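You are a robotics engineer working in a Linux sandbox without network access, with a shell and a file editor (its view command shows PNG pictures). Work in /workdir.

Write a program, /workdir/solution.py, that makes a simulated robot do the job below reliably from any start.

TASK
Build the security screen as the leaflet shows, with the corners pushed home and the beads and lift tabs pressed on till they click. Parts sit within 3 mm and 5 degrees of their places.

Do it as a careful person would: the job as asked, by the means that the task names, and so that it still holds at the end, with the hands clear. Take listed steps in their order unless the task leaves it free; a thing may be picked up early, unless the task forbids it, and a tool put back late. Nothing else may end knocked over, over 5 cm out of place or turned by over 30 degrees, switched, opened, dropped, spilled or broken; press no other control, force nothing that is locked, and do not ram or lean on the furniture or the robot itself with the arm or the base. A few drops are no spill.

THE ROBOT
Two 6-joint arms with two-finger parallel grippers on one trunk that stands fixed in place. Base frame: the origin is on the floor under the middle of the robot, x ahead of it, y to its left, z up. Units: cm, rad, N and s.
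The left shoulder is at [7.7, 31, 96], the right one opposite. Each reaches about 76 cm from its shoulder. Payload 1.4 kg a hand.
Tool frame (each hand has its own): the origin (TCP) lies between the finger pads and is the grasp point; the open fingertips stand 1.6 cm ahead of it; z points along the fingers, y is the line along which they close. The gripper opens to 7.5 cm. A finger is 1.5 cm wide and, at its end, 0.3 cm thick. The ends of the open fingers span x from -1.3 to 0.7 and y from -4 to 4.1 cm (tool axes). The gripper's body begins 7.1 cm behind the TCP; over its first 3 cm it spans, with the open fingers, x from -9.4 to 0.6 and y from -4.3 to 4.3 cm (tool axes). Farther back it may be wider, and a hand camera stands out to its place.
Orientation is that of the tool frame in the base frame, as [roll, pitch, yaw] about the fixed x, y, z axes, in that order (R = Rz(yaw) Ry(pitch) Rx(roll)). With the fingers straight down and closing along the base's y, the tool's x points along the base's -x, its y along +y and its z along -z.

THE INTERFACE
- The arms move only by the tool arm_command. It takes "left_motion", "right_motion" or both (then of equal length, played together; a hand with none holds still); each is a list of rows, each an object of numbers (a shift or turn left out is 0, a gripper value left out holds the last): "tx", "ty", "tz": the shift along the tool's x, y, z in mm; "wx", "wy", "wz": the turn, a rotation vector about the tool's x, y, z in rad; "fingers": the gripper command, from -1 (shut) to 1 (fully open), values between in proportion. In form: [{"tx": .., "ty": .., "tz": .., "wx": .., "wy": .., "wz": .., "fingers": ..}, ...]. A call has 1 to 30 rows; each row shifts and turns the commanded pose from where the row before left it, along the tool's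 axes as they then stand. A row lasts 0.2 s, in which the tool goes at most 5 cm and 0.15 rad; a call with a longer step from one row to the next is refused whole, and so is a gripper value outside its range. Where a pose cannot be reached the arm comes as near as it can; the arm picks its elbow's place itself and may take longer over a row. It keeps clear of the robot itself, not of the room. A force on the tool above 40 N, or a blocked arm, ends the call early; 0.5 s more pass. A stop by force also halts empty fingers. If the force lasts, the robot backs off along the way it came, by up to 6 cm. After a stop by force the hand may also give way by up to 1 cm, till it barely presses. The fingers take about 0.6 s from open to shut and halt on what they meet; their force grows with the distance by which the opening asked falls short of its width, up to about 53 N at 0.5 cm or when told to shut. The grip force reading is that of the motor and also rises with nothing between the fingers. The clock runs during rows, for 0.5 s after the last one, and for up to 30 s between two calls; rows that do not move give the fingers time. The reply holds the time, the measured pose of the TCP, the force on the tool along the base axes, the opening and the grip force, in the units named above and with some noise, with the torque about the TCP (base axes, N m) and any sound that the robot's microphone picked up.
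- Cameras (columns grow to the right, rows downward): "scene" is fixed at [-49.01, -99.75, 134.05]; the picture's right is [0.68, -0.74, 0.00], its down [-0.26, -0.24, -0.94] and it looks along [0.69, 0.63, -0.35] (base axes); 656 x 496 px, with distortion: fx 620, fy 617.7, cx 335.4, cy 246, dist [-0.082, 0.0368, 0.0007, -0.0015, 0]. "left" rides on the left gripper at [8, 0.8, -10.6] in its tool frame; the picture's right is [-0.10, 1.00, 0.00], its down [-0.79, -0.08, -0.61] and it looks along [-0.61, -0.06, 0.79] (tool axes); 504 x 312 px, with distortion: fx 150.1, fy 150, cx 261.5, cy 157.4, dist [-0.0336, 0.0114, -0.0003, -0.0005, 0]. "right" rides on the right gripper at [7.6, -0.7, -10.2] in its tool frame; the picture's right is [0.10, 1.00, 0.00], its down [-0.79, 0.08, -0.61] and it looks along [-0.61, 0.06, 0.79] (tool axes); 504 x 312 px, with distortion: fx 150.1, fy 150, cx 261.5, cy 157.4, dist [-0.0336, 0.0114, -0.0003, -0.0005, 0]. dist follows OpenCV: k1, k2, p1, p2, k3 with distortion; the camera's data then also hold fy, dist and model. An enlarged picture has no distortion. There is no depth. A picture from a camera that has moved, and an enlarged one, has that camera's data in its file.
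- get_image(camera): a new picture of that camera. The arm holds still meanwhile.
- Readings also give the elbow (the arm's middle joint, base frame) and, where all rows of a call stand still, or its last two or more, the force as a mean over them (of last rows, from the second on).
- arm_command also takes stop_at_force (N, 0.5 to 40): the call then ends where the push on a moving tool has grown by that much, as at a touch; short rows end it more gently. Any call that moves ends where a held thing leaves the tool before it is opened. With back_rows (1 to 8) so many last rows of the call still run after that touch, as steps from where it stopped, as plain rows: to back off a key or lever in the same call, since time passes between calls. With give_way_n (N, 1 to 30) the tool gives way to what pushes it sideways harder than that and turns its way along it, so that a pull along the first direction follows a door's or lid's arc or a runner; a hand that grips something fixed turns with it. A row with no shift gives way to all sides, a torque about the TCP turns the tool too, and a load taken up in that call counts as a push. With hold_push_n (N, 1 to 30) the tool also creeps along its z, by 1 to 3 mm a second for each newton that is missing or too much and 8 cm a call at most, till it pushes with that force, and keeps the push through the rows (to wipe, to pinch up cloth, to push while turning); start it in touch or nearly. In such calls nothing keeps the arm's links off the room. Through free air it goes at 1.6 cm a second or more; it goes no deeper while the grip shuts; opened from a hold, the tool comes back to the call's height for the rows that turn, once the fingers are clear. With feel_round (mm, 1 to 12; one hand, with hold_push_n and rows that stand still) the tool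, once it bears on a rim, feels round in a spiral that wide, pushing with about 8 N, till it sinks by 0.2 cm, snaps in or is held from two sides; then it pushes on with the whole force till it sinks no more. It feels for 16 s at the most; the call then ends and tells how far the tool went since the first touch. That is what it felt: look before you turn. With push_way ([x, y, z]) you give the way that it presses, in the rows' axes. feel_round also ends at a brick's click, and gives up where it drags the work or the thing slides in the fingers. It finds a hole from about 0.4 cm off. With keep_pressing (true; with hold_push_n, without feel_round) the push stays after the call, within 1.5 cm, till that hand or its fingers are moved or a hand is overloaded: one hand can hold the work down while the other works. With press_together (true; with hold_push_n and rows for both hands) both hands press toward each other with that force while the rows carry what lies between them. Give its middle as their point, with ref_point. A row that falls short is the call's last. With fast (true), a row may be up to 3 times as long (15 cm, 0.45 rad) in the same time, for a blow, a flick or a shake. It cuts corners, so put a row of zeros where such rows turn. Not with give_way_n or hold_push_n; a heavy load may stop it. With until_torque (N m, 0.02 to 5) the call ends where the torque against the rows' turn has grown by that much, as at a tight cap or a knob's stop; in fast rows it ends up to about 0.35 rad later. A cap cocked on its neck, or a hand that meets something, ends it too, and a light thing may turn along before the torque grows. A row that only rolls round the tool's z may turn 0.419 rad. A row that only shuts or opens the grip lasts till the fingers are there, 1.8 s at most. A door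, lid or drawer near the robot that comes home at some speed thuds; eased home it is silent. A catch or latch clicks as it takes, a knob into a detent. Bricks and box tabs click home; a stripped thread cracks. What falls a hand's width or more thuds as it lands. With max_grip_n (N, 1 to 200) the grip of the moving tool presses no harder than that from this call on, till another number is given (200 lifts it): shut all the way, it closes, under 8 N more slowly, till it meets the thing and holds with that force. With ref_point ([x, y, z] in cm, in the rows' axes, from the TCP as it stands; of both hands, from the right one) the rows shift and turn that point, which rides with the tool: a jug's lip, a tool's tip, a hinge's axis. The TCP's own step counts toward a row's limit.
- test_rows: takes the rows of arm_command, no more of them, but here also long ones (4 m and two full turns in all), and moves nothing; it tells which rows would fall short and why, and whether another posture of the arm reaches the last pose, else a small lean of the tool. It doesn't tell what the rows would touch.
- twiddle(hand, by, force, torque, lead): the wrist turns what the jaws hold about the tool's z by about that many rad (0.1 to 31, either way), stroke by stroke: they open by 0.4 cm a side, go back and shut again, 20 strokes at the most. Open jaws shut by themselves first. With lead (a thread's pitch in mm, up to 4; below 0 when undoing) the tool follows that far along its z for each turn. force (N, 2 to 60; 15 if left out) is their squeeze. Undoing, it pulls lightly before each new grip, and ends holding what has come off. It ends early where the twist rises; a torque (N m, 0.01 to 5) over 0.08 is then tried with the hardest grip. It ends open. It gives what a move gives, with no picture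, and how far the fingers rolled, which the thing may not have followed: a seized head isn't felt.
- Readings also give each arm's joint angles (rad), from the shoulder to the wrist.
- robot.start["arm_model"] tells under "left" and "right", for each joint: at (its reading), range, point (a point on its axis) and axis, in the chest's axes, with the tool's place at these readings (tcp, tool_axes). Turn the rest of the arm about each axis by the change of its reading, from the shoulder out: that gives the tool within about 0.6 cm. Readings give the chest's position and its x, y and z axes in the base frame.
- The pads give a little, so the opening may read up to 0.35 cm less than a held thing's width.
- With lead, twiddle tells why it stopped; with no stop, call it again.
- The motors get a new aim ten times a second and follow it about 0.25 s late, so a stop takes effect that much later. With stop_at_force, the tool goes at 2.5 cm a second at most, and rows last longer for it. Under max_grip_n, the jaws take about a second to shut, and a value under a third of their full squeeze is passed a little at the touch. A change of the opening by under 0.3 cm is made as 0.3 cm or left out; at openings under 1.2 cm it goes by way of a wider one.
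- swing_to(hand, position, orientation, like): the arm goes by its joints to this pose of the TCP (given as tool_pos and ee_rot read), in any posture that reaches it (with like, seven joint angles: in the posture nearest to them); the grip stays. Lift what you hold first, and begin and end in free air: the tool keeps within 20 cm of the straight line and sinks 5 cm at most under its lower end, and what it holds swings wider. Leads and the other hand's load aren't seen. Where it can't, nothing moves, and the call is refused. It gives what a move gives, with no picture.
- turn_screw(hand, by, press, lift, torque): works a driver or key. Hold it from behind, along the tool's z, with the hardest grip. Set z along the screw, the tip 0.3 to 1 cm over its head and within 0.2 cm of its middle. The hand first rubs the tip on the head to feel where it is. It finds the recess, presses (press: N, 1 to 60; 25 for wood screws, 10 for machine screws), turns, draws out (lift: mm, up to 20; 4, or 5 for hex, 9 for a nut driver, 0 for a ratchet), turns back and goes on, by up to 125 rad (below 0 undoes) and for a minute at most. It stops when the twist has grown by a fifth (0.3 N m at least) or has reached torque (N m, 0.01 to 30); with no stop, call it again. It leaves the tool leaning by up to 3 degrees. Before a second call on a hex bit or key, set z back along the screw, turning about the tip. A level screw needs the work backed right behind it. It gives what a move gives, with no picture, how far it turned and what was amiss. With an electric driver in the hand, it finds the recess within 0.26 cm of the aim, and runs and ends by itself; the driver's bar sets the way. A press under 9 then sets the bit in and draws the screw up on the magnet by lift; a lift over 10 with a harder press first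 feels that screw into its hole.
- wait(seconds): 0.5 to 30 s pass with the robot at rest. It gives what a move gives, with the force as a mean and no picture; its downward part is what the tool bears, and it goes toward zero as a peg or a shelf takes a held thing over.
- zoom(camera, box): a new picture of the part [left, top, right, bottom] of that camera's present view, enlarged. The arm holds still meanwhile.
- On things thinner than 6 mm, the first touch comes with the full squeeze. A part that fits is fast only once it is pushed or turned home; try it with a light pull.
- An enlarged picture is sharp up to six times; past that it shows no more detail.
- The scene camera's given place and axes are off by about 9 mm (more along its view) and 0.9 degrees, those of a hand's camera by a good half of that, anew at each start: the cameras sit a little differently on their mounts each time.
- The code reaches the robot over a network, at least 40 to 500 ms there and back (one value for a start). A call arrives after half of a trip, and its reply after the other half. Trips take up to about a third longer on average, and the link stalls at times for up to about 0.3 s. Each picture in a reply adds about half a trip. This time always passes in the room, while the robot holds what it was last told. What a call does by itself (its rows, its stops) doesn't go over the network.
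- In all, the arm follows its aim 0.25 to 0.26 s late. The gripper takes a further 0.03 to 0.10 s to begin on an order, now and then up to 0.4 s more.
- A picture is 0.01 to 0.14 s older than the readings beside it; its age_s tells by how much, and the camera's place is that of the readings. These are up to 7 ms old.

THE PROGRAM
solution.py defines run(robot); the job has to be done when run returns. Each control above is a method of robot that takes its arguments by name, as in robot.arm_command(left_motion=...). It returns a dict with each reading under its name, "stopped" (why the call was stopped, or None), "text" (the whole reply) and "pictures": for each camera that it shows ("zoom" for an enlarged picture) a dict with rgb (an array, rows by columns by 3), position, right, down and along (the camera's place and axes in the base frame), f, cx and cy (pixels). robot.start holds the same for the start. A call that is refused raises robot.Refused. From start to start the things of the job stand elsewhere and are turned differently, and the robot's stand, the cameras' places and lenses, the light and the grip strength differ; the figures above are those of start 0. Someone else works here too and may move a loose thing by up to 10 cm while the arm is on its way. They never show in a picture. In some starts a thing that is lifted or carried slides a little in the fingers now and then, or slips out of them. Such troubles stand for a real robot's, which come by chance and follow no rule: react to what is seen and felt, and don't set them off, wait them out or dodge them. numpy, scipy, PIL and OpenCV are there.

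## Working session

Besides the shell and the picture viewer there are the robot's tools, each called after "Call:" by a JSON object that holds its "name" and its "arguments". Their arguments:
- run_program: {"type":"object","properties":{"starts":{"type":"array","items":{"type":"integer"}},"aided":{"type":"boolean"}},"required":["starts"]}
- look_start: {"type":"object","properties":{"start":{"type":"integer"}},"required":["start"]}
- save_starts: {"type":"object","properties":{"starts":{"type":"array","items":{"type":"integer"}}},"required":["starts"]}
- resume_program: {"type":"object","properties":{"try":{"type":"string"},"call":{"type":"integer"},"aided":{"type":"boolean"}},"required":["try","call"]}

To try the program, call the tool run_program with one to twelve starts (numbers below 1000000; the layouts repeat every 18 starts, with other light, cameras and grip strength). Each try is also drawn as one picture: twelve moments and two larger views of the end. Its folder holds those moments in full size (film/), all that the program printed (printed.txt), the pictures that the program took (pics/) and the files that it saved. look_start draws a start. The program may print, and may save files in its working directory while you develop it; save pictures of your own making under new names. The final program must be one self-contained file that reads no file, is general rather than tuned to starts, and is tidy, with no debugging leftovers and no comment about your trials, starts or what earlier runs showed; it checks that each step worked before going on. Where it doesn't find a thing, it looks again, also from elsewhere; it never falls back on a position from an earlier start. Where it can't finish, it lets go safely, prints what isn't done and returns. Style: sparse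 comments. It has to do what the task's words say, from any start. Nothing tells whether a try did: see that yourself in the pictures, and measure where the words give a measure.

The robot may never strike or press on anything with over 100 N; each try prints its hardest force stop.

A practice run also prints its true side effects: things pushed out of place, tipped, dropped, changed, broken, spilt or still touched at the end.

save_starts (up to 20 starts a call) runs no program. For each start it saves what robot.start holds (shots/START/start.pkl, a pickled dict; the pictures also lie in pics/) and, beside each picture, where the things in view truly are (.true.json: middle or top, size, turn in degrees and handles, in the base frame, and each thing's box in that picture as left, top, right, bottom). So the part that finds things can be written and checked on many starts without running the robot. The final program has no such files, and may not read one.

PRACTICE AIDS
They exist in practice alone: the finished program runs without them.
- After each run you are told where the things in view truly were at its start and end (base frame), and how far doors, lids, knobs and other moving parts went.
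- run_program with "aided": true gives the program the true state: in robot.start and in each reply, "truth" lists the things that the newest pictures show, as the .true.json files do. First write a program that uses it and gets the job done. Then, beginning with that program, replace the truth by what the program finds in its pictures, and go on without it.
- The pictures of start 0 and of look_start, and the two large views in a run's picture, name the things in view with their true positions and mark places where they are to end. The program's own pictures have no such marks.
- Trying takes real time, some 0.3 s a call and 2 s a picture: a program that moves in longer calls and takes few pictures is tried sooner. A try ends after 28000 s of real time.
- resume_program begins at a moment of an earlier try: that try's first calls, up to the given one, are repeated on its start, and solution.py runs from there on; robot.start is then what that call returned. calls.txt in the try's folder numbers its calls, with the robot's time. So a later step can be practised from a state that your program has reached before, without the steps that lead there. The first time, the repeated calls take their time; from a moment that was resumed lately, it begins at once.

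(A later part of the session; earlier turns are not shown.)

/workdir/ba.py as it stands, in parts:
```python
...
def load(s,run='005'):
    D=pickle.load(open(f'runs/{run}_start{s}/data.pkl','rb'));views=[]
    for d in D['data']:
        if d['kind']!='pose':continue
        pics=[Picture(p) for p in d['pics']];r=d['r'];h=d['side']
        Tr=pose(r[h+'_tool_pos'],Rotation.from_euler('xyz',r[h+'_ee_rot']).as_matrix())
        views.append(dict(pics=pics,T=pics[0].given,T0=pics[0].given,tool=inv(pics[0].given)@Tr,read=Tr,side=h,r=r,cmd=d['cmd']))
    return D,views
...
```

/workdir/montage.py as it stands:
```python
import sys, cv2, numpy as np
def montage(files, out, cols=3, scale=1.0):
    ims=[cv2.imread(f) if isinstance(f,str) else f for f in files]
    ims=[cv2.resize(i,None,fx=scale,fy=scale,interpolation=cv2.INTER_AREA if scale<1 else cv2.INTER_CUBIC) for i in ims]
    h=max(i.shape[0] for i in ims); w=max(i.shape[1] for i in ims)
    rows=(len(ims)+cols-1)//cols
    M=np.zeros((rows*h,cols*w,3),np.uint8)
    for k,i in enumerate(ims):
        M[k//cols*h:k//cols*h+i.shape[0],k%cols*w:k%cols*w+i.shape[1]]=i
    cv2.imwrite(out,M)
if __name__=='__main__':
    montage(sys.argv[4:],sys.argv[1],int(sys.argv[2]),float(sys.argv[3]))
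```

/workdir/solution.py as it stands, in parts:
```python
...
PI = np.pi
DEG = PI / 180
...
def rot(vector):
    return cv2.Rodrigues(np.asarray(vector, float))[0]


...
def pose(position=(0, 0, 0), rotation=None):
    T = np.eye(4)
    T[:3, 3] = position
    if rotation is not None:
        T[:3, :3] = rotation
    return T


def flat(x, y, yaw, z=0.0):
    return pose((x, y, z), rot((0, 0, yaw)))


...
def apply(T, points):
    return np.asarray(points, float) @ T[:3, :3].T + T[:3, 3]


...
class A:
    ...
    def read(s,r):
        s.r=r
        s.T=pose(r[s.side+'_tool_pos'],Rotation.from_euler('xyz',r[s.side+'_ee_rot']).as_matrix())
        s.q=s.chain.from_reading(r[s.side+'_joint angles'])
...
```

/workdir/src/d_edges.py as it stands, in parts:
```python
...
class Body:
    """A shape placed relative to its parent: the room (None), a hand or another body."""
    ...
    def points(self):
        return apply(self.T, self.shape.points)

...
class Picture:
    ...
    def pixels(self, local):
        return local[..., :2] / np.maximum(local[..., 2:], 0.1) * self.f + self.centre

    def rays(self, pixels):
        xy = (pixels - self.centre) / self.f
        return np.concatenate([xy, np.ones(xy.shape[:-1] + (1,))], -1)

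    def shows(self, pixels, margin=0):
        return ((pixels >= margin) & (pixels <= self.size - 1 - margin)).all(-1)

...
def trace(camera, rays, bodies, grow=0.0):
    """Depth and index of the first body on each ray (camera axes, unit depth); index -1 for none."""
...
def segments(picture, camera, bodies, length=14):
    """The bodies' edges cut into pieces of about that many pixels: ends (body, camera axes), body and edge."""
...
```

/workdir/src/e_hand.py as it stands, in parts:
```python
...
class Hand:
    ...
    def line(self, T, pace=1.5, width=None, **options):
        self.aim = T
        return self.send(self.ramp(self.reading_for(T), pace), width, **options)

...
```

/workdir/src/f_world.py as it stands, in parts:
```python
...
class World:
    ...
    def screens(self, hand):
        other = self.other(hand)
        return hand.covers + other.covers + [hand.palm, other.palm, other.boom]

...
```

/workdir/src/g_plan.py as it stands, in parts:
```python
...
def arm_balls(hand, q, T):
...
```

```bash
cd /workdir && cat src/f_world.py src/g_plan.py src/h_grips.py dev.py
```

```text
# ---------------------------------------------------------------- what is known about the bench

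class World:
    """One Gaussian estimate of both arms' errors and of every body's pose, corrected by each picture."""

    def __init__(self, robot):
        self.robot = robot
        self.hands = self.left, self.right = Hand(robot, "left"), Hand(robot, "right")
        size = len(ARM_SPREAD)
        self.left.slot, self.right.slot = slice(0, size), slice(size, 2 * size)
        self.cov = np.diag(np.tile(ARM_SPREAD, 2) ** 2)
        self.bodies = []
        self.pictures = []

    def other(self, hand):
        return self.right if hand is self.left else self.left

    def named(self, *names):
        return [b for b in self.bodies if b.name in names]

    def group(self, body):
        return [b for b in self.bodies if b.root is body.root]

    def add(self, body):
        body.slot = slice(len(self.cov), len(self.cov) + 6)
        self.cov = np.pad(self.cov, (0, 6))
        self.bodies.append(body)
        return body

    def doubt(self, body, shift, turn, lying=True):
        """Forgets how well a body's pose is known. A lying body can only slide and spin."""
        spread = np.diag([shift, shift, 0, 0, 0, turn] if lying else np.r_[np.ones(3) * shift, np.ones(3) * turn])
        lever = np.eye(6)
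        lever[:3, 3:] = np.cross(np.eye(3), body.T[:3, 3] - self.centre(body)).T
        spread = np.kron(np.eye(2), body.T[:3, :3].T) @ lever @ spread
        self.cov[body.slot], self.cov[:, body.slot] = 0, 0
        self.cov[body.slot, body.slot] = spread @ spread.T

    def centre(self, body):
        return np.mean([b.middle for b in self.group(body)], axis=0)

    def screens(self, hand):
        other = self.other(hand)
        return hand.covers + other.covers + [hand.palm, other.palm, other.boom]

    def shoot(self, hand, points=None, most=3.6):
        """A picture from the hand's camera, enlarged to show those points."""
        lens = self.robot.start["pictures"][hand.side]
        size = np.array(lens["rgb"].shape[1::-1], float)
        low, high = np.zeros(2), size
        if points is not None:
            local = apply(inv(hand.camera), points)
            xy = local[:, :2] / np.maximum(local[:, 2:], 1)
            square = np.minimum((xy ** 2).sum(1, keepdims=True), 3)
            bent = xy * (1 + lens["dist"][0] * square + lens["dist"][1] * square ** 2)
            pixels = np.clip(bent * lens["f"] + [lens["cx"], lens["cy"]], 0, size)
            span = size * np.clip(((np.ptp(pixels, axis=0) + 24) / size).max(), 1 / most, 1)
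            low = np.clip((pixels.min(0) + pixels.max(0) - span) / 2, 0, size - span)
            high = low + span
        return self.zoom(hand, np.r_[low, high])

    def zoom(self, hand, corners):
        reply = self.robot.zoom(camera=hand.side, box=[int(round(v)) for v in corners])
        return Picture(reply["pictures"]["zoom"])

    def look(self, hand, *subjects, wide=True):
        self.pictures = [self.shoot(hand, points) for points in [None] * wide + list(subjects)]
        self.fit(hand, self.pictures)

    def age(self):
        """The arms' unexplained slack fades as they move."""
        for hand in self.hands:
            keep = np.exp(-norm(hand.q - hand.looked_from) / 0.5)
            index = np.arange(len(self.cov))[hand.slot][SLACK]
            self.cov[index] *= keep
            self.cov[:, index] *= keep
            self.cov[index, index] += (1.02 - keep ** 2) * ARM_SPREAD[SLACK] ** 2
            hand.error[SLACK] *= keep
            hand.looked_from = hand.q
            hand.update()

    def jacobian(self, hand, matches, sensitivity):
        J = np.zeros((len(matches.point), len(self.cov)))
        J[:, hand.slot] = -matches.twist_gain(hand.camera) @ sensitivity[hand][1]
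        for index in np.unique(matches.owner):
            root, rows = matches.bodies[index].root, matches.owner == index
            if root.slot:
                J[rows, root.slot] = matches.twist_gain(root.T)[rows] @ np.kron(np.eye(2), root.T[:3, :3])
            if root.parent:
                J[rows, root.parent.slot] += matches.twist_gain(root.parent.T)[rows] @ sensitivity[root.parent][0]
        return J

    def fit(self, hand, pictures, bodies=None, screens=None):
        self.age()
        bodies = self.bodies if bodies is None else bodies
        screens = self.screens(hand) if screens is None else screens
        roots = [b for b in self.bodies if b.root is b]
        errors, places = [h.error for h in self.hands], [b.rel for b in roots]
        sensitivity = {h: h.sensitivity() for h in self.hands if h is hand or h.held}
        step, identity = np.zeros(len(self.cov)), np.eye(len(self.cov))
        for stage in ((1.3, 1.0, 0.8, 0.6), (0.45, 0.33, 0.25, 0.18), (0.12, 0.06, 0, 0)):
            found = []
            for picture in pictures:
                matches = Matches(picture, hand.camera, bodies, screens).project(hand.camera)
                J = self.jacobian(hand, matches, sensitivity)
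                spread = np.clip(np.sqrt(np.abs((J @ self.cov * J).sum(1))), 2, 25)
                found.append((matches.search(int(min(2.2 * stage[0] * spread.max(initial=0), 45)) + 4), J, spread))
            for share in stage:
                H, g = np.zeros_like(self.cov), np.zeros(len(self.cov))
                for matches, J, spread in found:
                    blur = np.maximum(matches.project(hand.camera).floor, share * spread)
                    off, support = matches.residuals(blur)
                    weight = support * matches.weight / blur ** 2 * (2 if share else 1)
                    H += J.T @ (J * weight[:, None])
                    g += J.T @ (weight * off)
                step = self.cov @ np.linalg.solve(identity + H @ self.cov, g + H @ step)
                for h, error in zip(self.hands, errors):
                    h.error = error + step[h.slot]
                    h.update()
                for body, place in zip(roots, places):
                    body.rel = place @ nudged(np.eye(4), step[body.slot])
        cov = np.linalg.solve(identity + self.cov @ H, self.cov)
        self.cov = (cov + cov.T) / 2

    def agreement(self, hand, pictures, bodies):
        """How far (0 to 1) the pictures bear out the bodies' outline, in the worst direction, and how much they show."""
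        screens = [b for b in self.bodies if b not in bodies] + self.screens(hand)
        seen, borne, amount = np.zeros((3, 3)), np.zeros((3, 3)), 0.0
        centre = pose(np.mean([b.middle for b in bodies], axis=0))
        size = max(norm(b.points - centre[:3, 3]).max() for b in bodies)
        for picture in pictures:
            matches = Matches(picture, hand.camera, bodies, screens).search(5).project(hand.camera)
            support = matches.residuals(matches.floor)[1]
            J = matches.twist_gain(centre)[:, [0, 1, 5]] / norm(matches.gain)[:, None] * [1, 1, 2 / size]
            weight = matches.weight * matches.outline
            seen += J.T @ (J * weight[:, None])
            borne += J.T @ (J * (weight * support)[:, None])
            amount += weight.sum()
        mean = np.trace(borne) / (np.trace(seen) + 1e-6)
        worst = np.linalg.eigvals(np.linalg.solve(seen + 0.5 * np.eye(3), borne + 0.5 * mean * np.eye(3))).real.min()
        return worst, amount

    def calibrate_camera(self, hand):
        """Finds the camera's place on the hand from the outline of the fingers."""
        for width, most in ((3.0, 1.0), (3.0, 2.0), (5.0, 3.6), (OPEN, 3.6)):
            if abs(hand.width - width) > 0.3:
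                hand.set_width(width)
            fingers = [Body("finger", cover.rel, FINGERS[s], hand) for s, cover in zip((-1, 1), hand.covers)]
            cuff = Body("cuff", np.eye(4), Shape(box((-10, 1), (-8, 8), (-9, -3.2), False)), hand)
            self.pictures = [self.shoot(hand, apply(hand.T, [(0, 0, 0)]), most)]
            self.fit(hand, self.pictures, fingers, [cuff])


# ---------------------------------------------------------------- moving without touching

# Balls (x, y, z, radius) in tool axes that cover the hand, and dots on one finger.
HAND_BALLS = np.array([(x, y, -8.2, 1.9) for x in (-8.4, -5.7, -3, -0.3) for y in (-3.1, 0, 3.1)]
                      + [(-4.4, 0, z, 3.6) for z in (-11.5, -14.5, -17.5)] + [(-8.6, 0, -10.5, 2.2)]
                      + [(x, 0, -12, 1.6) for x in (0.5, 3, 5.5)] + [(8.7, 0, -11.6, 2.9)])
FINGER_DOTS = np.array([(x, y, z, radius) for z, outer, back, count, radius in (
    (1.6, 0.27, -0.57, 3, 0), (1.0, 0.38, -1.1, 3, 0), (0.3, 0.5, -1.7, 4, 0), (-1.1, 0.75, -2.9, 4, 0.1),
    (-3, 1.5, -4.5, 4, 0.3), (-4.7, 2.2, -6.2, 4, 0.4), (-6.2, 2.2, -9.5, 5, 0.5))
    for x in np.linspace(back, 0.57, count) for y in (0, outer)])
ROBOT = Body("robot", np.eye(4), Shape(box((-9, 16.8), (-47, 47), (78.5, 85.5), False),
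                                       box((-9, 3), (-5, 5), (85, 190), False)))


def facing(heading, tilt=0.0, lean=0.0):
    """Fingers down with the camera on the side opposite to heading; tilt swings the tips towards heading."""
    return rot(heading * UP) @ rot((lean, 0, 0)) @ rot((0, PI - tilt, 0))


def carry(T, dots):
    world = np.einsum("nij,kj->nki", T[:, :3, :3], dots[:, :3]) + T[:, None, :3, 3]
    return np.concatenate([world, np.broadcast_to(dots[:, 3:], world.shape[:2] + (1,))], -1)


def finger_dots(width):
    return np.vstack([(FINGER_DOTS + [0, width / 2, 0, 0]) * [1, side, 1, 1] for side in (-1, 1)])


def arm_balls(hand, q, T):
    chain = hand.chain
    out = np.c_[np.cos(q[:, 0]), np.sin(q[:, 0]), np.zeros(len(q))]

    def towards(angle):
        return np.sin(angle)[:, None] * out + np.cos(angle)[:, None] * UP

    shoulder = chain.base + chain.shoulder * out
    elbow = shoulder + chain.upper * towards(q[:, 1])
    wrist = elbow + chain.fore * towards(q[:, 1] + q[:, 2] + chain.crook)
    pitch = q[:, 1:4].sum(1)
    motor = wrist + chain.neck * towards(pitch) + 6.3 * towards(pitch - PI / 2)
    centres = [*np.linspace(shoulder, elbow, 5), *np.linspace(elbow, wrist, 6)[1:], motor]
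    links = np.concatenate([np.stack(centres, 1), np.full((len(q), len(centres), 1), 4.8)], -1)
    return np.concatenate([links, carry(T, HAND_BALLS)], 1)


def gap_to(balls, bodies, horizon=4.0):
    """For each set of balls, the least distance to the bodies (up to horizon)."""
    flat_balls = balls.reshape(-1, 4)
    gaps = np.full(len(flat_balls), horizon)
    low, high = (flat_balls[:, :3] + sign * (flat_balls[:, 3:] + horizon) for sign in (-1, 1))
    for body in bodies:
        points = body.points
        near = np.flatnonzero(low[:, 2] < points[:, 2].max())
        near = near[((low[near] < points.max(0)) & (high[near] > points.min(0))).all(1)]
        if len(near):
            gap = body.shape.gap(apply(inv(body.T), flat_balls[near, :3])) - flat_balls[near, 3]
            standing = body.name in ("mesh", "leaflet") and np.ptp(points[:, 2]) > 8
            gaps[near] = np.minimum(gaps[near], gap - 0.8 * standing)
    return gaps.reshape(balls.shape[:2]).min(1)


class Planner:
    def __init__(self, world):
        self.world = world
        self.random = np.random.default_rng(0)

    def load_dots(self, body, rel):
        """Dots, in tool axes, on a body and all that is fixed to it when it is held at rel."""
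        back = rel @ inv(body.T)
        dots = np.vstack([apply(back @ b.T, b.shape.dots) for b in self.world.group(body)])
        return np.c_[dots, np.zeros(len(dots))]

    def clearance(self, hand, T, width, ignore=(), load=None, partner=True):
        """For each pose, the least distance of arm, fingers and load to anything else; negative out of reach."""
        T = np.array(T).reshape(-1, 4, 4)
        q, room = hand.joints(T)
        result, fine = np.full(len(T), -9.0), room > 0.02
        if not fine.any():
            return result
        q, T = q[fine], T[fine]
        dots = finger_dots(width) if load is None else np.vstack([finger_dots(width), load])
        arm = arm_balls(hand, q, T)
        balls = np.concatenate([arm[:, 3:], carry(T, dots)], 1)
        bodies = [b for b in self.world.bodies if b not in ignore and b.root.parent is not hand]
        gaps = np.minimum(gap_to(balls, bodies + [ROBOT]), (balls[..., 2] - balls[..., 3]).min(1) - TOP)
        theirs = arm[:, :4]
        gaps = np.minimum(gaps, (norm(arm[:, 11:, None, :3] - theirs[:, None, :, :3]) - 8).min((1, 2)))
        if partner:
            other = self.world.other(hand)
            tips = np.array([(x, s * other.width / 2, z, r) for s in (-1, 1) for x, z, r in ((0, 0, 1.8), (-2, -4, 3.5))])
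            theirs = np.vstack([arm_balls(other, other.true_q[None], other.T[None])[0], carry(other.T[None], tips)[0]])
            mine = np.concatenate([arm[:, 3:], carry(T, dots[::5])], 1)
            square = (mine[..., :3] ** 2).sum(-1)[..., None] + (theirs[:, :3] ** 2).sum(-1) - 2 * mine[..., :3] @ theirs[:, :3].T
            gaps = np.minimum(gaps, (np.sqrt(np.abs(square)) - mine[..., 3:] - theirs[:, 3]).min((1, 2)) - 1)
        result[fine] = gaps
        return result

    def coordinates(self, hand, T):
        """A pose as base yaw, wrist radius, fingertip height, hand pitch, swing and roll."""
        q = hand.chain.inverse(T)[0]
        radius = norm((apply(T, hand.chain.wrist) - hand.chain.base)[:2])
        return np.array([q[0], radius, T[2, 3], q[1:4].sum(), q[4], q[5]])

    def sweep(self, hand, knots):
        pieces = []
        for a, b in zip(knots, knots[1:]):
            count = int(norm((b - a) * [50, 1, 1, 25, 20, 14]) / 1.2) + 1
            pieces.append(np.linspace(a, b, count + 1)[1:])
        u = np.vstack(pieces)
        T = np.tile(np.eye(4), (len(u), 1, 1))
        T[:, :3, :3] = (Rotation.from_euler("ZYX", u[:, [0, 3, 4]]) * Rotation.from_euler("Z", u[:, 5:])).as_matrix()
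        wrist = hand.chain.base[:2] + u[:, 1:2] * np.c_[np.cos(u[:, 0]), np.sin(u[:, 0])]
        T[:, :2, 3] = wrist - (T[:, :3, :3] @ hand.chain.wrist)[:, :2]
        T[:, 2, 3] = u[:, 2]
        return T

    def route(self, hand, goal, width, partner=True):
        load = self.load_dots(hand.held, hand.held.rel) if hand.held else None
        ends = self.clearance(hand, [hand.T, goal], width, load=load, partner=partner)
        if ends[1] < 0:
            return None
        a, b = self.coordinates(hand, hand.T), self.coordinates(hand, goal)
        for attempt in range(160):
            spread = np.array([0.3, 9, 9, 0.4, 0.3, 0.5]) * min(1.5, attempt / 25)
            vias = [a + (b - a) * share + spread * self.random.normal(size=6) * [1, 1, 0, 1, 1, 1]
                    + [0, 0, spread[2] * self.random.uniform(0.5, 2.5), -spread[3] / 2, 0, 0]
                    for share in ((0.5,), (0.1, 0.9))[attempt % 2]]
            path = self.sweep(hand, [a, *vias, b])
            index = np.arange(len(path))
            wanted = np.minimum(1.5, np.minimum(ends[0] + 0.15 * index, ends[1] + 0.15 * index[::-1]) - 0.25)
            wanted[2:] = np.maximum(wanted[2:], -1 + 0.15 * index[2:]).clip(max=np.maximum(wanted[2:], 0))
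            if hand.joints(path[2:])[1].min(initial=1) > 0.02 and all(
                    (self.clearance(hand, path[k::3], width, load=load, partner=partner) >= wanted[k::3]).all()
                    for k in range(min(3, len(path)))):
                return path
        return None

    def travel(self, hand, goal, width=None):
        """Moves through free air; the other arm makes way if it has to."""
        self.world.age()
        widest = max(hand.width, width or 0)
        path = self.route(hand, goal, widest)
        other = self.world.other(hand)
        if path is None and not other.held and norm(other.T[:3, 3] - self.rest(other)[:3, 3]) > 3:
            self.park(other)
            path = self.route(hand, goal, widest)
        if path is None:
            raise Failed("no free way for the %s arm" % hand.side)
        commands = [hand.command]
        for T in [*path[2:-2:3], goal]:
            target, last = hand.reading_for(T), commands[-1]
            step = between(last, target)
            count = int(max(norm(step[:3]) / 4.8, norm(step[3:]) / 0.145)) + 1
            commands += [nudged(last, step * k / count) for k in range(1, count + 1)]
        hand.aim = goal
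        if not hand.send(commands[1:], width):
            raise Failed("the %s arm was stopped on its way" % hand.side)

    def rest(self, hand):
        heading = 0.6 * hand.out
        return pose(hand.chain.base + rot(heading * UP) @ (24, 0, 5), facing(heading, 0.25))

    def park(self, hand):
        path = self.route(hand, self.rest(hand), hand.width)
        if path is None:
            raise Failed("no free way for the %s arm" % hand.side)
        self.travel(hand, self.rest(hand))


# ---------------------------------------------------------------- grips

X_AXIS, Y_AXIS = np.eye(3)[:2]
RAILS = ("studded rail", "top rail", "short rail")
BEADS = ("short bead", "black bead", "brown bead")
TILTS = np.array([-25, -15, -7, 0, 7, 14, 21, 28, 35, 41]) * DEG


class Grip:
    """A tool pose at which the jaws close on a body."""

    def __init__(self, T, width, opening, tilt, lean, cost):
        self.T, self.width, self.opening, self.tilt, self.lean, self.cost = T, width, opening, tilt, lean, cost


def tips_at(point, rotation, height, opening=0.0):
    """The tool pose that has the fingertips round that point, their lowest corner at that height."""
    ends = np.array([(x, y * (opening / 2 + 0.27), TIP) for x in (-0.57, 0.57) for y in (-1, 1)]) @ rotation.T
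    position = point - rotation @ (0, 0, TIP - 0.4)
    position[2] = TOP + height - ends[:, 2].min()
    return pose(position, rotation)


def grips_on(T, sites, tilts=TILTS, leans=(0,), spare=1.4):
    """Grips on a body lying at T. A site is a middle, a closing axis, a width, a fingertip height and a cost."""
    grips = []
    for middle, axis, width, height, cost in sites:
        across = T[:3, :3] @ axis
        opening = min(OPEN, width + spare)
        for side, tilt, lean in itertools.product((-1, 1), tilts, leans):
            rotation = facing(np.arctan2(across[1], across[0]) + side * PI / 2, tilt, lean)
            grips.append(Grip(tips_at(apply(T, middle), rotation, height, opening), width, opening, tilt, lean,
                              cost + 2 * tilt ** 2 + 12 * abs(lean)))
    return grips


def across(body, places, cost=0.0):
    """Sites across a rail or bead."""
    width, height = (TUBE, LEDGE + 0.17) if body.name in RAILS else (1.1, 0.25)
    return [((x, 0, 0), Y_AXIS, width, height, cost * abs(x)) for x in places]


CORNER_SITES = [((0, 1.7, 0), Y_AXIS, 5.4, 0.2, 0), ((1.7, 0, 0), X_AXIS, 5.4, 0.2, 0)]
TANG_SITES = [((3.2, 0, 0), Y_AXIS, 1.56, 0.2, 1), ((0, 3.2, 0), X_AXIS, 1.56, 0.2, 1)]
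TAB_SITES = [((0, 0, 0.6), X_AXIS, 2.8, 0.25, 0)]

import glob,os
for _f in sorted(glob.glob('/workdir/src/*.py')): exec(compile(open(_f).read(),_f,'exec'))
import json,sys,pickle,time
from montage import montage
np.set_printoptions(precision=2,suppress=True,linewidth=170)
def truth_things(s):
    th={}
    for c in ['scene','left','right']:
        for t in json.load(open(f'/workdir/shots/{s}/pics/000_{c}.true.json'))['things']: th[(t['name'],tuple(t['centre']))]=t
    return list(th.values())
def overlay(pic,cam,bodies,screens=(),scale=2,col=(0,0,255)):
    im=cv2.resize(np.clip(pic.rgb[...,::-1],0,255).astype(np.uint8),None,fx=scale,fy=scale,interpolation=cv2.INTER_CUBIC)
    bodies=list(bodies)
    if not bodies: return im
    own,local,owner,_=segments(pic,cam,bodies,6)
    px=pic.pixels(local); k=(local[...,2]>2).all(1)&pic.shows(px,-5).all(1); px,local=px[k],local[k]
    d,_=trace(cam,pic.rays(px).reshape(-1,3),bodies+list(screens),-0.01)
    k=(d.reshape(-1,2)>local[...,2]).all(1)
    for a,b in ((px[k]+0.5)*scale-0.5)*16:
        cv2.line(im,tuple(map(int,a)),tuple(map(int,b)),col,1,cv2.LINE_AA,4)
    return im
def truth_bodies(things):
    B=[];nl=0
    for t in things:
        x,y,_=t['centre'];T=flat(x,y,t['yaw']*DEG,74);n=t['name']
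        if 'rail' in n: B.append(Body({'stu':'studded rail','pla':'top rail','sho':'short rail'}[n[:3]],T@flat(0,-0.6,0)))
        elif 'corner' in n: B.append(Body('corner',T@flat(-1.7,-1.7,0)))
        elif 'short' in n: B.append(Body('short bead',T))
        elif 'long' in n: B.append(Body(['brown bead','black bead'][nl],T)); nl+=1
        elif 'tab' in n: B.append(Body('tab',T@pose((0,1,0.8),rot((PI/2,0,0)))))
        elif 'stand' in n: B.append(Body('stand',T@flat(0,0,PI/2)))
        elif 'mesh' in n: B.append(Body('mesh',flat(x,y,t['yaw']*DEG,82.95)@pose((0,0.1,0),rot((PI/2,0,0)))))
    return B
class Fake:
    def __init__(s,n): s.start=pickle.load(open(f'/workdir/shots/{n}/start.pkl','rb'))
```

```bash
cd /workdir && cat shots/12/pics/000_scene.true.json | head -c 2500; ls shots/12/pics; ls runs/*; cat montage.py
```

```text
{"time_s": 0.0, "things": [{"name": "studded bottom rail", "centre": [42.3, 3.9, 74.9], "size": [21.6, 3.2, 1.9], "yaw": 90.0, "tilt": 0, "foot_top_z": [74.0, 75.9], "box": [341, 227, 399, 267]}, {"name": "plain top rail", "centre": [54.6, 23.2, 74.7], "size": [21.6, 3.2, 1.4], "yaw": 50.0, "tilt": 0, "foot_top_z": [74.0, 75.4], "box": [228, 252, 329, 276]}, {"name": "security mesh panel", "centre": [40.6, -34.3, 82.9], "size": [23.7, 16.7, 0.2], "yaw": 15.0, "tilt": 89, "foot_top_z": [74.6, 91.3], "box": [402, 139, 457, 198]}, {"name": "short screen rail", "centre": [37.6, 24.2, 74.7], "size": [14.6, 3.2, 1.4], "yaw": -104.0, "tilt": 0, "foot_top_z": [74.0, 75.4], "box": [311, 270, 373, 302]}, {"name": "short screen rail", "centre": [61.8, 39.0, 74.7], "size": [14.6, 3.2, 1.4], "yaw": -17.0, "tilt": 0, "foot_top_z": [74.0, 75.4], "box": [181, 266, 231, 302]}, {"name": "screen corner stake", "centre": [28.6, 12.0, 74.7], "size": [5.4, 5.4,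 1.4], "yaw": 108.0, "tilt": 0, "foot_top_z": [74.0, 75.4], "box": [395, 264, 423, 281]}, {"name": "screen corner stake", "centre": [28.6, 40.1, 74.7], "size": [5.4, 5.4, 1.4], "yaw": 96.0, "tilt": 0, "foot_top_z": [74.0, 75.4], "box": [319, 319, 358, 341]}, {"name": "screen corner stake", "centre": [34.4, 55.4, 74.7], "size": [5.4, 5.4, 1.4], "yaw": -130.0, "tilt": 0, "foot_top_z": [74.0, 75.4], "box": [241, 355, 278, 380]}, {"name": "screen corner stake", "centre": [44.1, 42.7, 74.7], "size": [5.4, 5.4, 1.4], "yaw": 113.0, "tilt": 0, "foot_top_z": [74.0, 75.4], "box": [244, 304, 278, 323]}, {"name": "short clamping bead", "centre": [43.7, -12.2, 74.6], "size": [16.8, 1.1, 1.2], "yaw": -2.0, "tilt": 0, "foot_top_z": [74.0, 75.2], "box": [368, 214, 428, 233]}, {"name": "short clamping bead", "centre": [59.8, 6.4, 74.6], "size": [16.8, 1.1, 1.2], "yaw": -153.0, "tilt": 0, "foot_top_z": [74.0, 75.2], "box": [269, 230, 339, 238]}, {"name": "long clamping bead", "centre": [53.7, -19.0, 74.6], "size": [21.4, 1.1, 1.2], "yaw": -168.0, "tilt": 0, "foot_top_z": [74.0, 75.2], "box": [339, 201, 416, 216]}, {"name": "long clamping bead", "centre": [47.8, -24.7, 74.6], "size": [21.4, 1.1, 1.2], "yaw": 1.0, "tilt": 0, "foot_top_z": [74.0, 75.2], "box": [370, 196, 442, 216]}, {"name": "lift tab", "centre": [32.1, -18.2, 74.8], "size": [2.8, 1.6, 2.0], "yaw": 161.0, "tilt": 90, "foot_top_z": [74.0, 75.6], "box": [442, 219, 455, 229]}, {"name": "lift tab", "centre": [32.9, -8.0, 74.8], "size": [2.8, 1.6, 2.0], "yaw": -143.0, "tilt": 90, 000_left.json
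000_left.png
000_left.true.json
000_right.json
000_right.png
000_right.true.json
000_scene.json
000_scene.png
000_scene.true.json
runs/002_start0:
calls.txt
film
film.png
pics
printed.txt
solution.py

runs/003_start1:
calls.txt
film
film.png
pics
printed.txt
solution.py

runs/004_start1:
calls.txt
film
film.png
pics
printed.txt
solution.py
test.pkl

runs/005_start0:
calls.txt
data.pkl
film
film.png
pics
printed.txt
solution.py

runs/005_start1:
calls.txt
data.pkl
film
film.png
pics
printed.txt
solution.py

runs/005_start4:
calls.txt
data.pkl
film
film.png
pics
printed.txt
solution.py

runs/006_start1:
calls.txt
data.pkl
film
film.png
pics
printed.txt
solution.py
import sys, cv2, numpy as np
def montage(files, out, cols=3, scale=1.0):
    ims=[cv2.imread(f) if isinstance(f,str) else f for f in files]
    ims=[cv2.resize(i,None,fx=scale,fy=scale,interpolation=cv2.INTER_AREA if scale<1 else cv2.INTER_CUBIC) for i in ims]
    h=max(i.shape[0] for i in ims); w=max(i.shape[1] for i in ims)
    rows=(len(ims)+cols-1)//cols
    M=np.zeros((rows*h,cols*w,3),np.uint8)
    for k,i in enumerate(ims):
        M[k//cols*h:k//cols*h+i.shape[0],k%cols*w:k%cols*w+i.shape[1]]=i
    cv2.imwrite(out,M)
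if __name__=='__main__':
    montage(sys.argv[4:],sys.argv[1],int(sys.argv[2]),float(sys.argv[3]))
```

Call:
{"name": "look_start", "arguments": {"start": 12}}

```text
time_s: 0.0
left_tool_pos: [33.98, 20.27, 95.65]
left_ee_rot: [-3.129, 0.007, 3.141]
left_ft_force: [0.0, 0.9, 0.2]
left_torque: [-0.01, 0.03, -0.02]
left_width: 7.49
left_grasp_force: 0.1
left_joint angles: [0.288, 0.246, 0.0, 1.641, 1.246, 1.562, 0.288]
left_elbow: [14.11, 27.61, 121.61]
right_tool_pos: [27.93, -43.16, 95.45]
right_ee_rot: [-3.13, -0.011, -3.14]
right_ft_force: [0.9, 0.0, -0.4]
right_torque: [-0.05, -0.02, 0.01]
right_width: 7.49
right_grasp_force: 0.1
right_joint angles: [-0.454, 0.094, 0.0, 1.831, 1.222, 1.587, -0.456]
right_elbow: [10.01, -31.99, 122.31]
chest position: [0.0, -0.02, 96.0]
chest axes: [[1.0, -0.0002, 0.0], [0.0002, 1.0, 0.0], [0.0, 0.0, 1.0]]
pictures: runs/007_start12/pics/000_scene.png, runs/007_start12/pics/000_right.png, runs/007_start12/pics/000_left.png
```

View /workdir/runs/007_start12/pics/000_scene.png

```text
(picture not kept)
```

```bash
cd /workdir && ls v pics old/*; cat exp_base.py; python -c "
import pickle
d=pickle.load(open('shots/12/start.pkl','rb'));print(d.keys());print(d['text'][:1500])"
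```

```text
old/src1:
a_math.py
b_kin.py
c_shapes.py
d_edges.py

pics:

v:
a.png
b.png
import pickle
def down(p,yaw=0,tilt=0,roll=0):
    return pose(p,rot((0,0,yaw))@np.diag([-1.,1,-1])@rot((0,-tilt,0))@rot((roll,0,0)))
class A:
    def __init__(s,robot,side):
        s.robot,s.side=robot,side
        s.chain=Chain(robot.start['arm_model'][side],np.array(robot.start['chest position']))
        s.read(robot.start); s.cmd=s.T.copy()
    def read(s,r):
        s.r=r
        s.T=pose(r[s.side+'_tool_pos'],Rotation.from_euler('xyz',r[s.side+'_ee_rot']).as_matrix())
        s.q=s.chain.from_reading(r[s.side+'_joint angles'])
    def send(s,poses,fingers=None,**k):
        for i in range(0,len(poses),30):
            rows=[]
            for T in poses[i:i+30]:
                D=inv(s.cmd)@T; s.cmd=T
                rows.append(dict(zip(('tx','ty','tz','wx','wy','wz'),map(float,np.r_[D[:3,3]*10,rotvec(D)]))))
                if fingers is not None: rows[-1]['fingers']=fingers
            r=s.robot.arm_command(**{s.side+'_motion':rows},**k); s.read(r)
            if r['stopped'] or 'out of reach' in r['text']:
                print(r['stopped'],[l for l in r['text'].split('\n') if not l.startswith(('left_','right_'))]); s.cmd=s.T.copy(); break
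        return r
    def go(s,T):
        q0,_=s.chain.inverse(s.cmd); q1,m=s.chain.inverse(T)
        assert m>0,m
        n=int(max(np.abs(q1-q0).max()/0.07,norm(between(s.cmd,T)[3:])/0.11,norm(between(s.cmd,T)[:3])/3))+1
        return s.send([s.chain.forward(q0+(q1-q0)*k/n) for k in range(1,n+1)]+[T])
dict_keys(['stopped', 'text', 'time_s', 'left_tool_pos', 'left_ee_rot', 'left_ft_force', 'left_torque', 'left_width', 'left_grasp_force', 'left_joint angles', 'left_elbow', 'right_tool_pos', 'right_ee_rot', 'right_ft_force', 'right_torque', 'right_width', 'right_grasp_force', 'right_joint angles', 'right_elbow', 'chest position', 'chest axes', 'pictures', 'arm_model'])
time_s: 0.0
left_tool_pos: [33.98, 20.27, 95.65]
left_ee_rot: [-3.129, 0.007, 3.141]
left_ft_force: [0.0, 0.9, 0.2]
left_torque: [-0.01, 0.03, -0.02]
left_width: 7.49
left_grasp_force: 0.1
left_joint angles: [0.288, 0.246, 0.0, 1.641, 1.246, 1.562, 0.288]
left_elbow: [14.11, 27.61, 121.61]
right_tool_pos: [27.93, -43.16, 95.45]
right_ee_rot: [-3.13, -0.011, -3.14]
right_ft_force: [0.9, 0.0, -0.4]
right_torque: [-0.05, -0.02, 0.01]
right_width: 7.49
right_grasp_force: 0.1
right_joint angles: [-0.454, 0.094, 0.0, 1.831, 1.222, 1.587, -0.456]
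right_elbow: [10.01, -31.99, 122.31]
chest position: [0.0, -0.02, 96.0]
chest axes: [[1.0, -0.0002, 0.0], [0.0002, 1.0, 0.0], [0.0, 0.0, 1.0]]
```

```bash
cd /workdir && df -h . /tmp | cat; du -sh runs; cat runs/006_start1/calls.txt | head -20; ls runs/006_start1/pics | head; cat runs/006_start1/pics/$(ls runs/006_start1/pics | grep json | tail -1); python -c "import matplotlib; print(matplotlib.__version__)"; python -c "import mujoco"; python --version
```

```text
Filesystem      Size  Used Avail Use% Mounted on
/dev/vda        252G  1.9G   80G   3% /
/dev/vda        252G  1.9G   80G   3% /
475M	runs
1 2.2 s arm_command
2 4.5 s arm_command
3 4.7 s zoom
4 4.9 s zoom
5 7.3 s arm_command
6 7.4 s zoom
7 7.6 s zoom
8 12.9 s arm_command
9 15.3 s arm_command
10 15.5 s zoom
11 15.7 s zoom
12 18.0 s arm_command
13 18.1 s zoom
14 18.4 s zoom
15 19.4 s arm_command
16 20.2 s arm_command
17 21.1 s arm_command
18 21.9 s arm_command
19 22.8 s arm_command
20 23.7 s arm_command
000_left.json
000_left.png
000_right.json
000_right.png
000_scene.json
000_scene.png
003_zoom.json
003_zoom.png
004_zoom.json
004_zoom.png
{"position": [5.21, 91.25, 118.94], "right": [-0.8644, -0.5029, 0.0], "down": [-0.2131, 0.3663, -0.9058], "along": [0.4555, -0.7829, -0.4238], "f": 1253.2, "cx": 308.4, "cy": 412.6, "age_s": 0.074}Python 3.13.15Traceback (most recent call last):
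  File "<string>", line 1, in <module>
    import matplotlib; print(matplotlib.__version__)
    ^^^^^^^^^^^^^^^^^
ModuleNotFoundError: No module named 'matplotlib'
```

```bash
cd /workdir && cat > harness.py <<'EOF'

# ---- practice harness (not part of the final program)
import pickle, os, glob, time, sys, traceback
np.set_printoptions(precision=2, suppress=True, linewidth=170)
LOG = open('log.txt', 'a') if not globals().get('OFFLINE') else sys.stdout
def log(*a):
    print('[%d %.0f]' % (Rec.n, Rec.t), *a, file=LOG, flush=True)
class Rec:
    n = 0; t = 0
    def __init__(s, robot):
        s.robot, s.start, s.Refused = robot, robot.start, robot.Refused
        s.file = open('rec.pkl', 'wb'); s.put('start', {}, robot.start)
    def put(s, name, k, r):
        r = dict(r); r['pictures'] = {c: dict(p, rgb=cv2.imencode('.png', p['rgb'], [cv2.IMWRITE_PNG_COMPRESSION, 1])[1]) for c, p in r.get('pictures', {}).items()}
        pickle.dump((name, k, r), s.file); s.file.flush()
    def __getattr__(s, name):
        if name.startswith('__'): raise AttributeError(name)
        def call(**k):
            Rec.n += 1
            r = getattr(s.robot, name)(**k); s.put(name, k, r); s.last = r
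            Rec.t = r.get('time_s', Rec.t)
            extra = [l for l in r['text'].split('\n') if l.strip() and not l.startswith(('left_', 'right_', 'time_s', 'chest', 'pictures'))]
            if (r['stopped'] or extra) and name != 'zoom': log('  reply:', r['stopped'], extra)
            return r
        return call
class _P(pickle.Pickler):
    def persistent_id(s, o):
        if isinstance(o, Rec): return ('robot', None)
        if isinstance(o, type) and o.__name__ in globals() and globals()[o.__name__] is o and o.__module__ == Rec.__module__: return ('class', o.__name__)
        if isinstance(o, Shape):
            for k, v in SHAPES.items():
                if v is o: return ('shape', k)
class _U(pickle.Unpickler):
    def persistent_load(s, i):
        return s.robot if i[0] == 'robot' else globals()[i[1]] if i[0] == 'class' else SHAPES[i[1]]
def checkpoint(name, obj, robot):
    os.makedirs('ck', exist_ok=True)
    with open('ck/%04d_%s.pkl' % (Rec.n, name), 'wb') as f: _P(f).dump((Rec.n, robot.start, obj))
def load_checkpoint(path, robot):
    u = _U(open(glob.glob(path)[0], 'rb')); u.robot = robot
    Rec.n, robot.start, obj = u.load()
    return obj
def overlay(pic, cam, bodies, screens=(), scale=2, col=(0, 0, 255)):
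    im = cv2.resize(np.clip(pic.rgb[..., ::-1], 0, 255).astype(np.uint8), None, fx=scale, fy=scale, interpolation=cv2.INTER_CUBIC)
    bodies = [b for b in bodies if len(b.shape.edges)]
    if not bodies: return im
    own, local, owner, _ = segments(pic, cam, bodies, 6)
    px = pic.pixels(local); k = (local[..., 2] > 2).all(1) & pic.shows(px, -5).all(1); px, local = px[k], local[k]
    d, _ = trace(cam, pic.rays(px).reshape(-1, 3), bodies + list(screens), -0.01)
    k = (d.reshape(-1, 2) > local[..., 2]).all(1)
    for a, b in ((px[k] + 0.5) * scale - 0.5) * 16:
        cv2.line(im, tuple(map(int, a)), tuple(map(int, b)), col, 1, cv2.LINE_AA, 4)
    return im
def snap(world, hand, tag=''):
    os.makedirs('ov', exist_ok=True)
    for i, p in enumerate(world.pictures):
        cv2.imwrite('ov/%04d_%s_%d.jpg' % (Rec.n, tag, i), overlay(p, hand.camera, world.bodies, world.screens(hand)))
def truth_bodies(things):
    B = []; nl = 0
    for t in things:
        x, y, _ = t['centre']; T = flat(x, y, t['yaw'] * DEG, 74); n = t['name']
        if 'rail' in n: B.append(Body({'stu': 'studded rail', 'pla': 'top rail', 'sho': 'short rail'}[n[:3]], T @ flat(0, -0.6, 0)))
        elif 'corner' in n: B.append(Body('corner', T @ flat(-1.7, -1.7, 0)))
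        elif 'short' in n: B.append(Body('short bead', T))
        elif 'long' in n: B.append(Body(['brown bead', 'black bead'][nl], T)); nl += 1
        elif 'tab' in n: B.append(Body('tab', T @ pose((0, 1, 0.8), rot((PI / 2, 0, 0)))))
        elif 'stand' in n: B.append(Body('stand', T @ flat(0, 0, PI / 2)))
        elif 'mesh' in n: B.append(Body('mesh', flat(x, y, t['yaw'] * DEG, 82.95) @ pose((0, 0.1, 0), rot((PI / 2, 0, 0)))))
    return B
EOF
cat > dev.py <<'EOF'
import glob,os
OFFLINE=True
for _f in sorted(glob.glob('/workdir/src/*.py'))+['/workdir/harness.py']: exec(compile(open(_f).read(),_f,'exec'))
import json,sys,pickle,time
from montage import montage
def truth_things(s):
    th={}
    for c in ['scene','left','right']:
        for t in json.load(open(f'/workdir/shots/{s}/pics/000_{c}.true.json'))['things']: th[(t['name'],tuple(t['centre']))]=t
    return list(th.values())
class Fake:
    def __init__(s,n): s.start=pickle.load(open(f'/workdir/shots/{n}/start.pkl','rb'))
def records(run):
    f=open(glob.glob(f'/workdir/runs/{run}*/rec.pkl')[0],'rb'); out=[]
    while True:
        try: out.append(pickle.load(f))
        except Exception: return out
def decoded(r):
    return dict(r,pictures={c:dict(p,rgb=cv2.imdecode(p['rgb'],1)) for c,p in r['pictures'].items()})
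COL={WHITE:(230,230,230),GREY:(140,140,140),BLACK:(20,20,20),BROWN:(30,70,140),BLUE:(220,90,30),WOOD:(70,150,200),MESH:(60,60,60),UNKNOWN:(200,100,200)}
def topview(bodies,k=6,hands=(),label=''):
    im=np.full((int(75*k),int(140*k),3),(85,120,80),np.uint8)
    px=lambda p:(np.c_[70-p[:,1],85-p[:,0]]*k).astype(np.int32)
    for v in range(10,90,10): cv2.line(im,*map(tuple,px(np.array([[v,-70],[v,70]])).tolist()),(100,135,95)); cv2.putText(im,str(v),(0,int((85-v)*k)),0,0.35,(255,255,255))
    for v in range(-60,70,10): cv2.line(im,*map(tuple,px(np.array([[10,v],[85,v]])).tolist()),(100,135,95)); cv2.putText(im,str(v),(int((70-v)*k),10),0,0.35,(255,255,255))
    for b in sorted(bodies,key=lambda b:b.points[:,2].max()):
        for s in b.shape.solids:
            h=cv2.convexHull(px(apply(b.T,s.points))); cv2.fillPoly(im,[h],COL[b.paint]); cv2.polylines(im,[h],True,(0,0,0))
    for h in hands:
        for b in arm_balls(h,h.true_q[None],h.T[None])[0]: cv2.circle(im,tuple(px(b[None])[0].tolist()),int(b[3]*k),(0,200,255))
    cv2.putText(im,label,(30,30),0,0.6,(255,255,255))
    return im
EOF
cat > build.sh <<'EOF'
#!/bin/bash
# usage: build.sh [extra files...]   (no args: the final program)
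cd /workdir && cat src/*.py "$@" > solution.py
EOF
chmod +x build.sh
python - <<'EOF'
exec(open('/workdir/dev.py').read())
montage([topview(truth_bodies(truth_things(s)),4,label=str(s)) for s in range(18)],'v/a.png',3)
EOF
```

```text
(no output)
```

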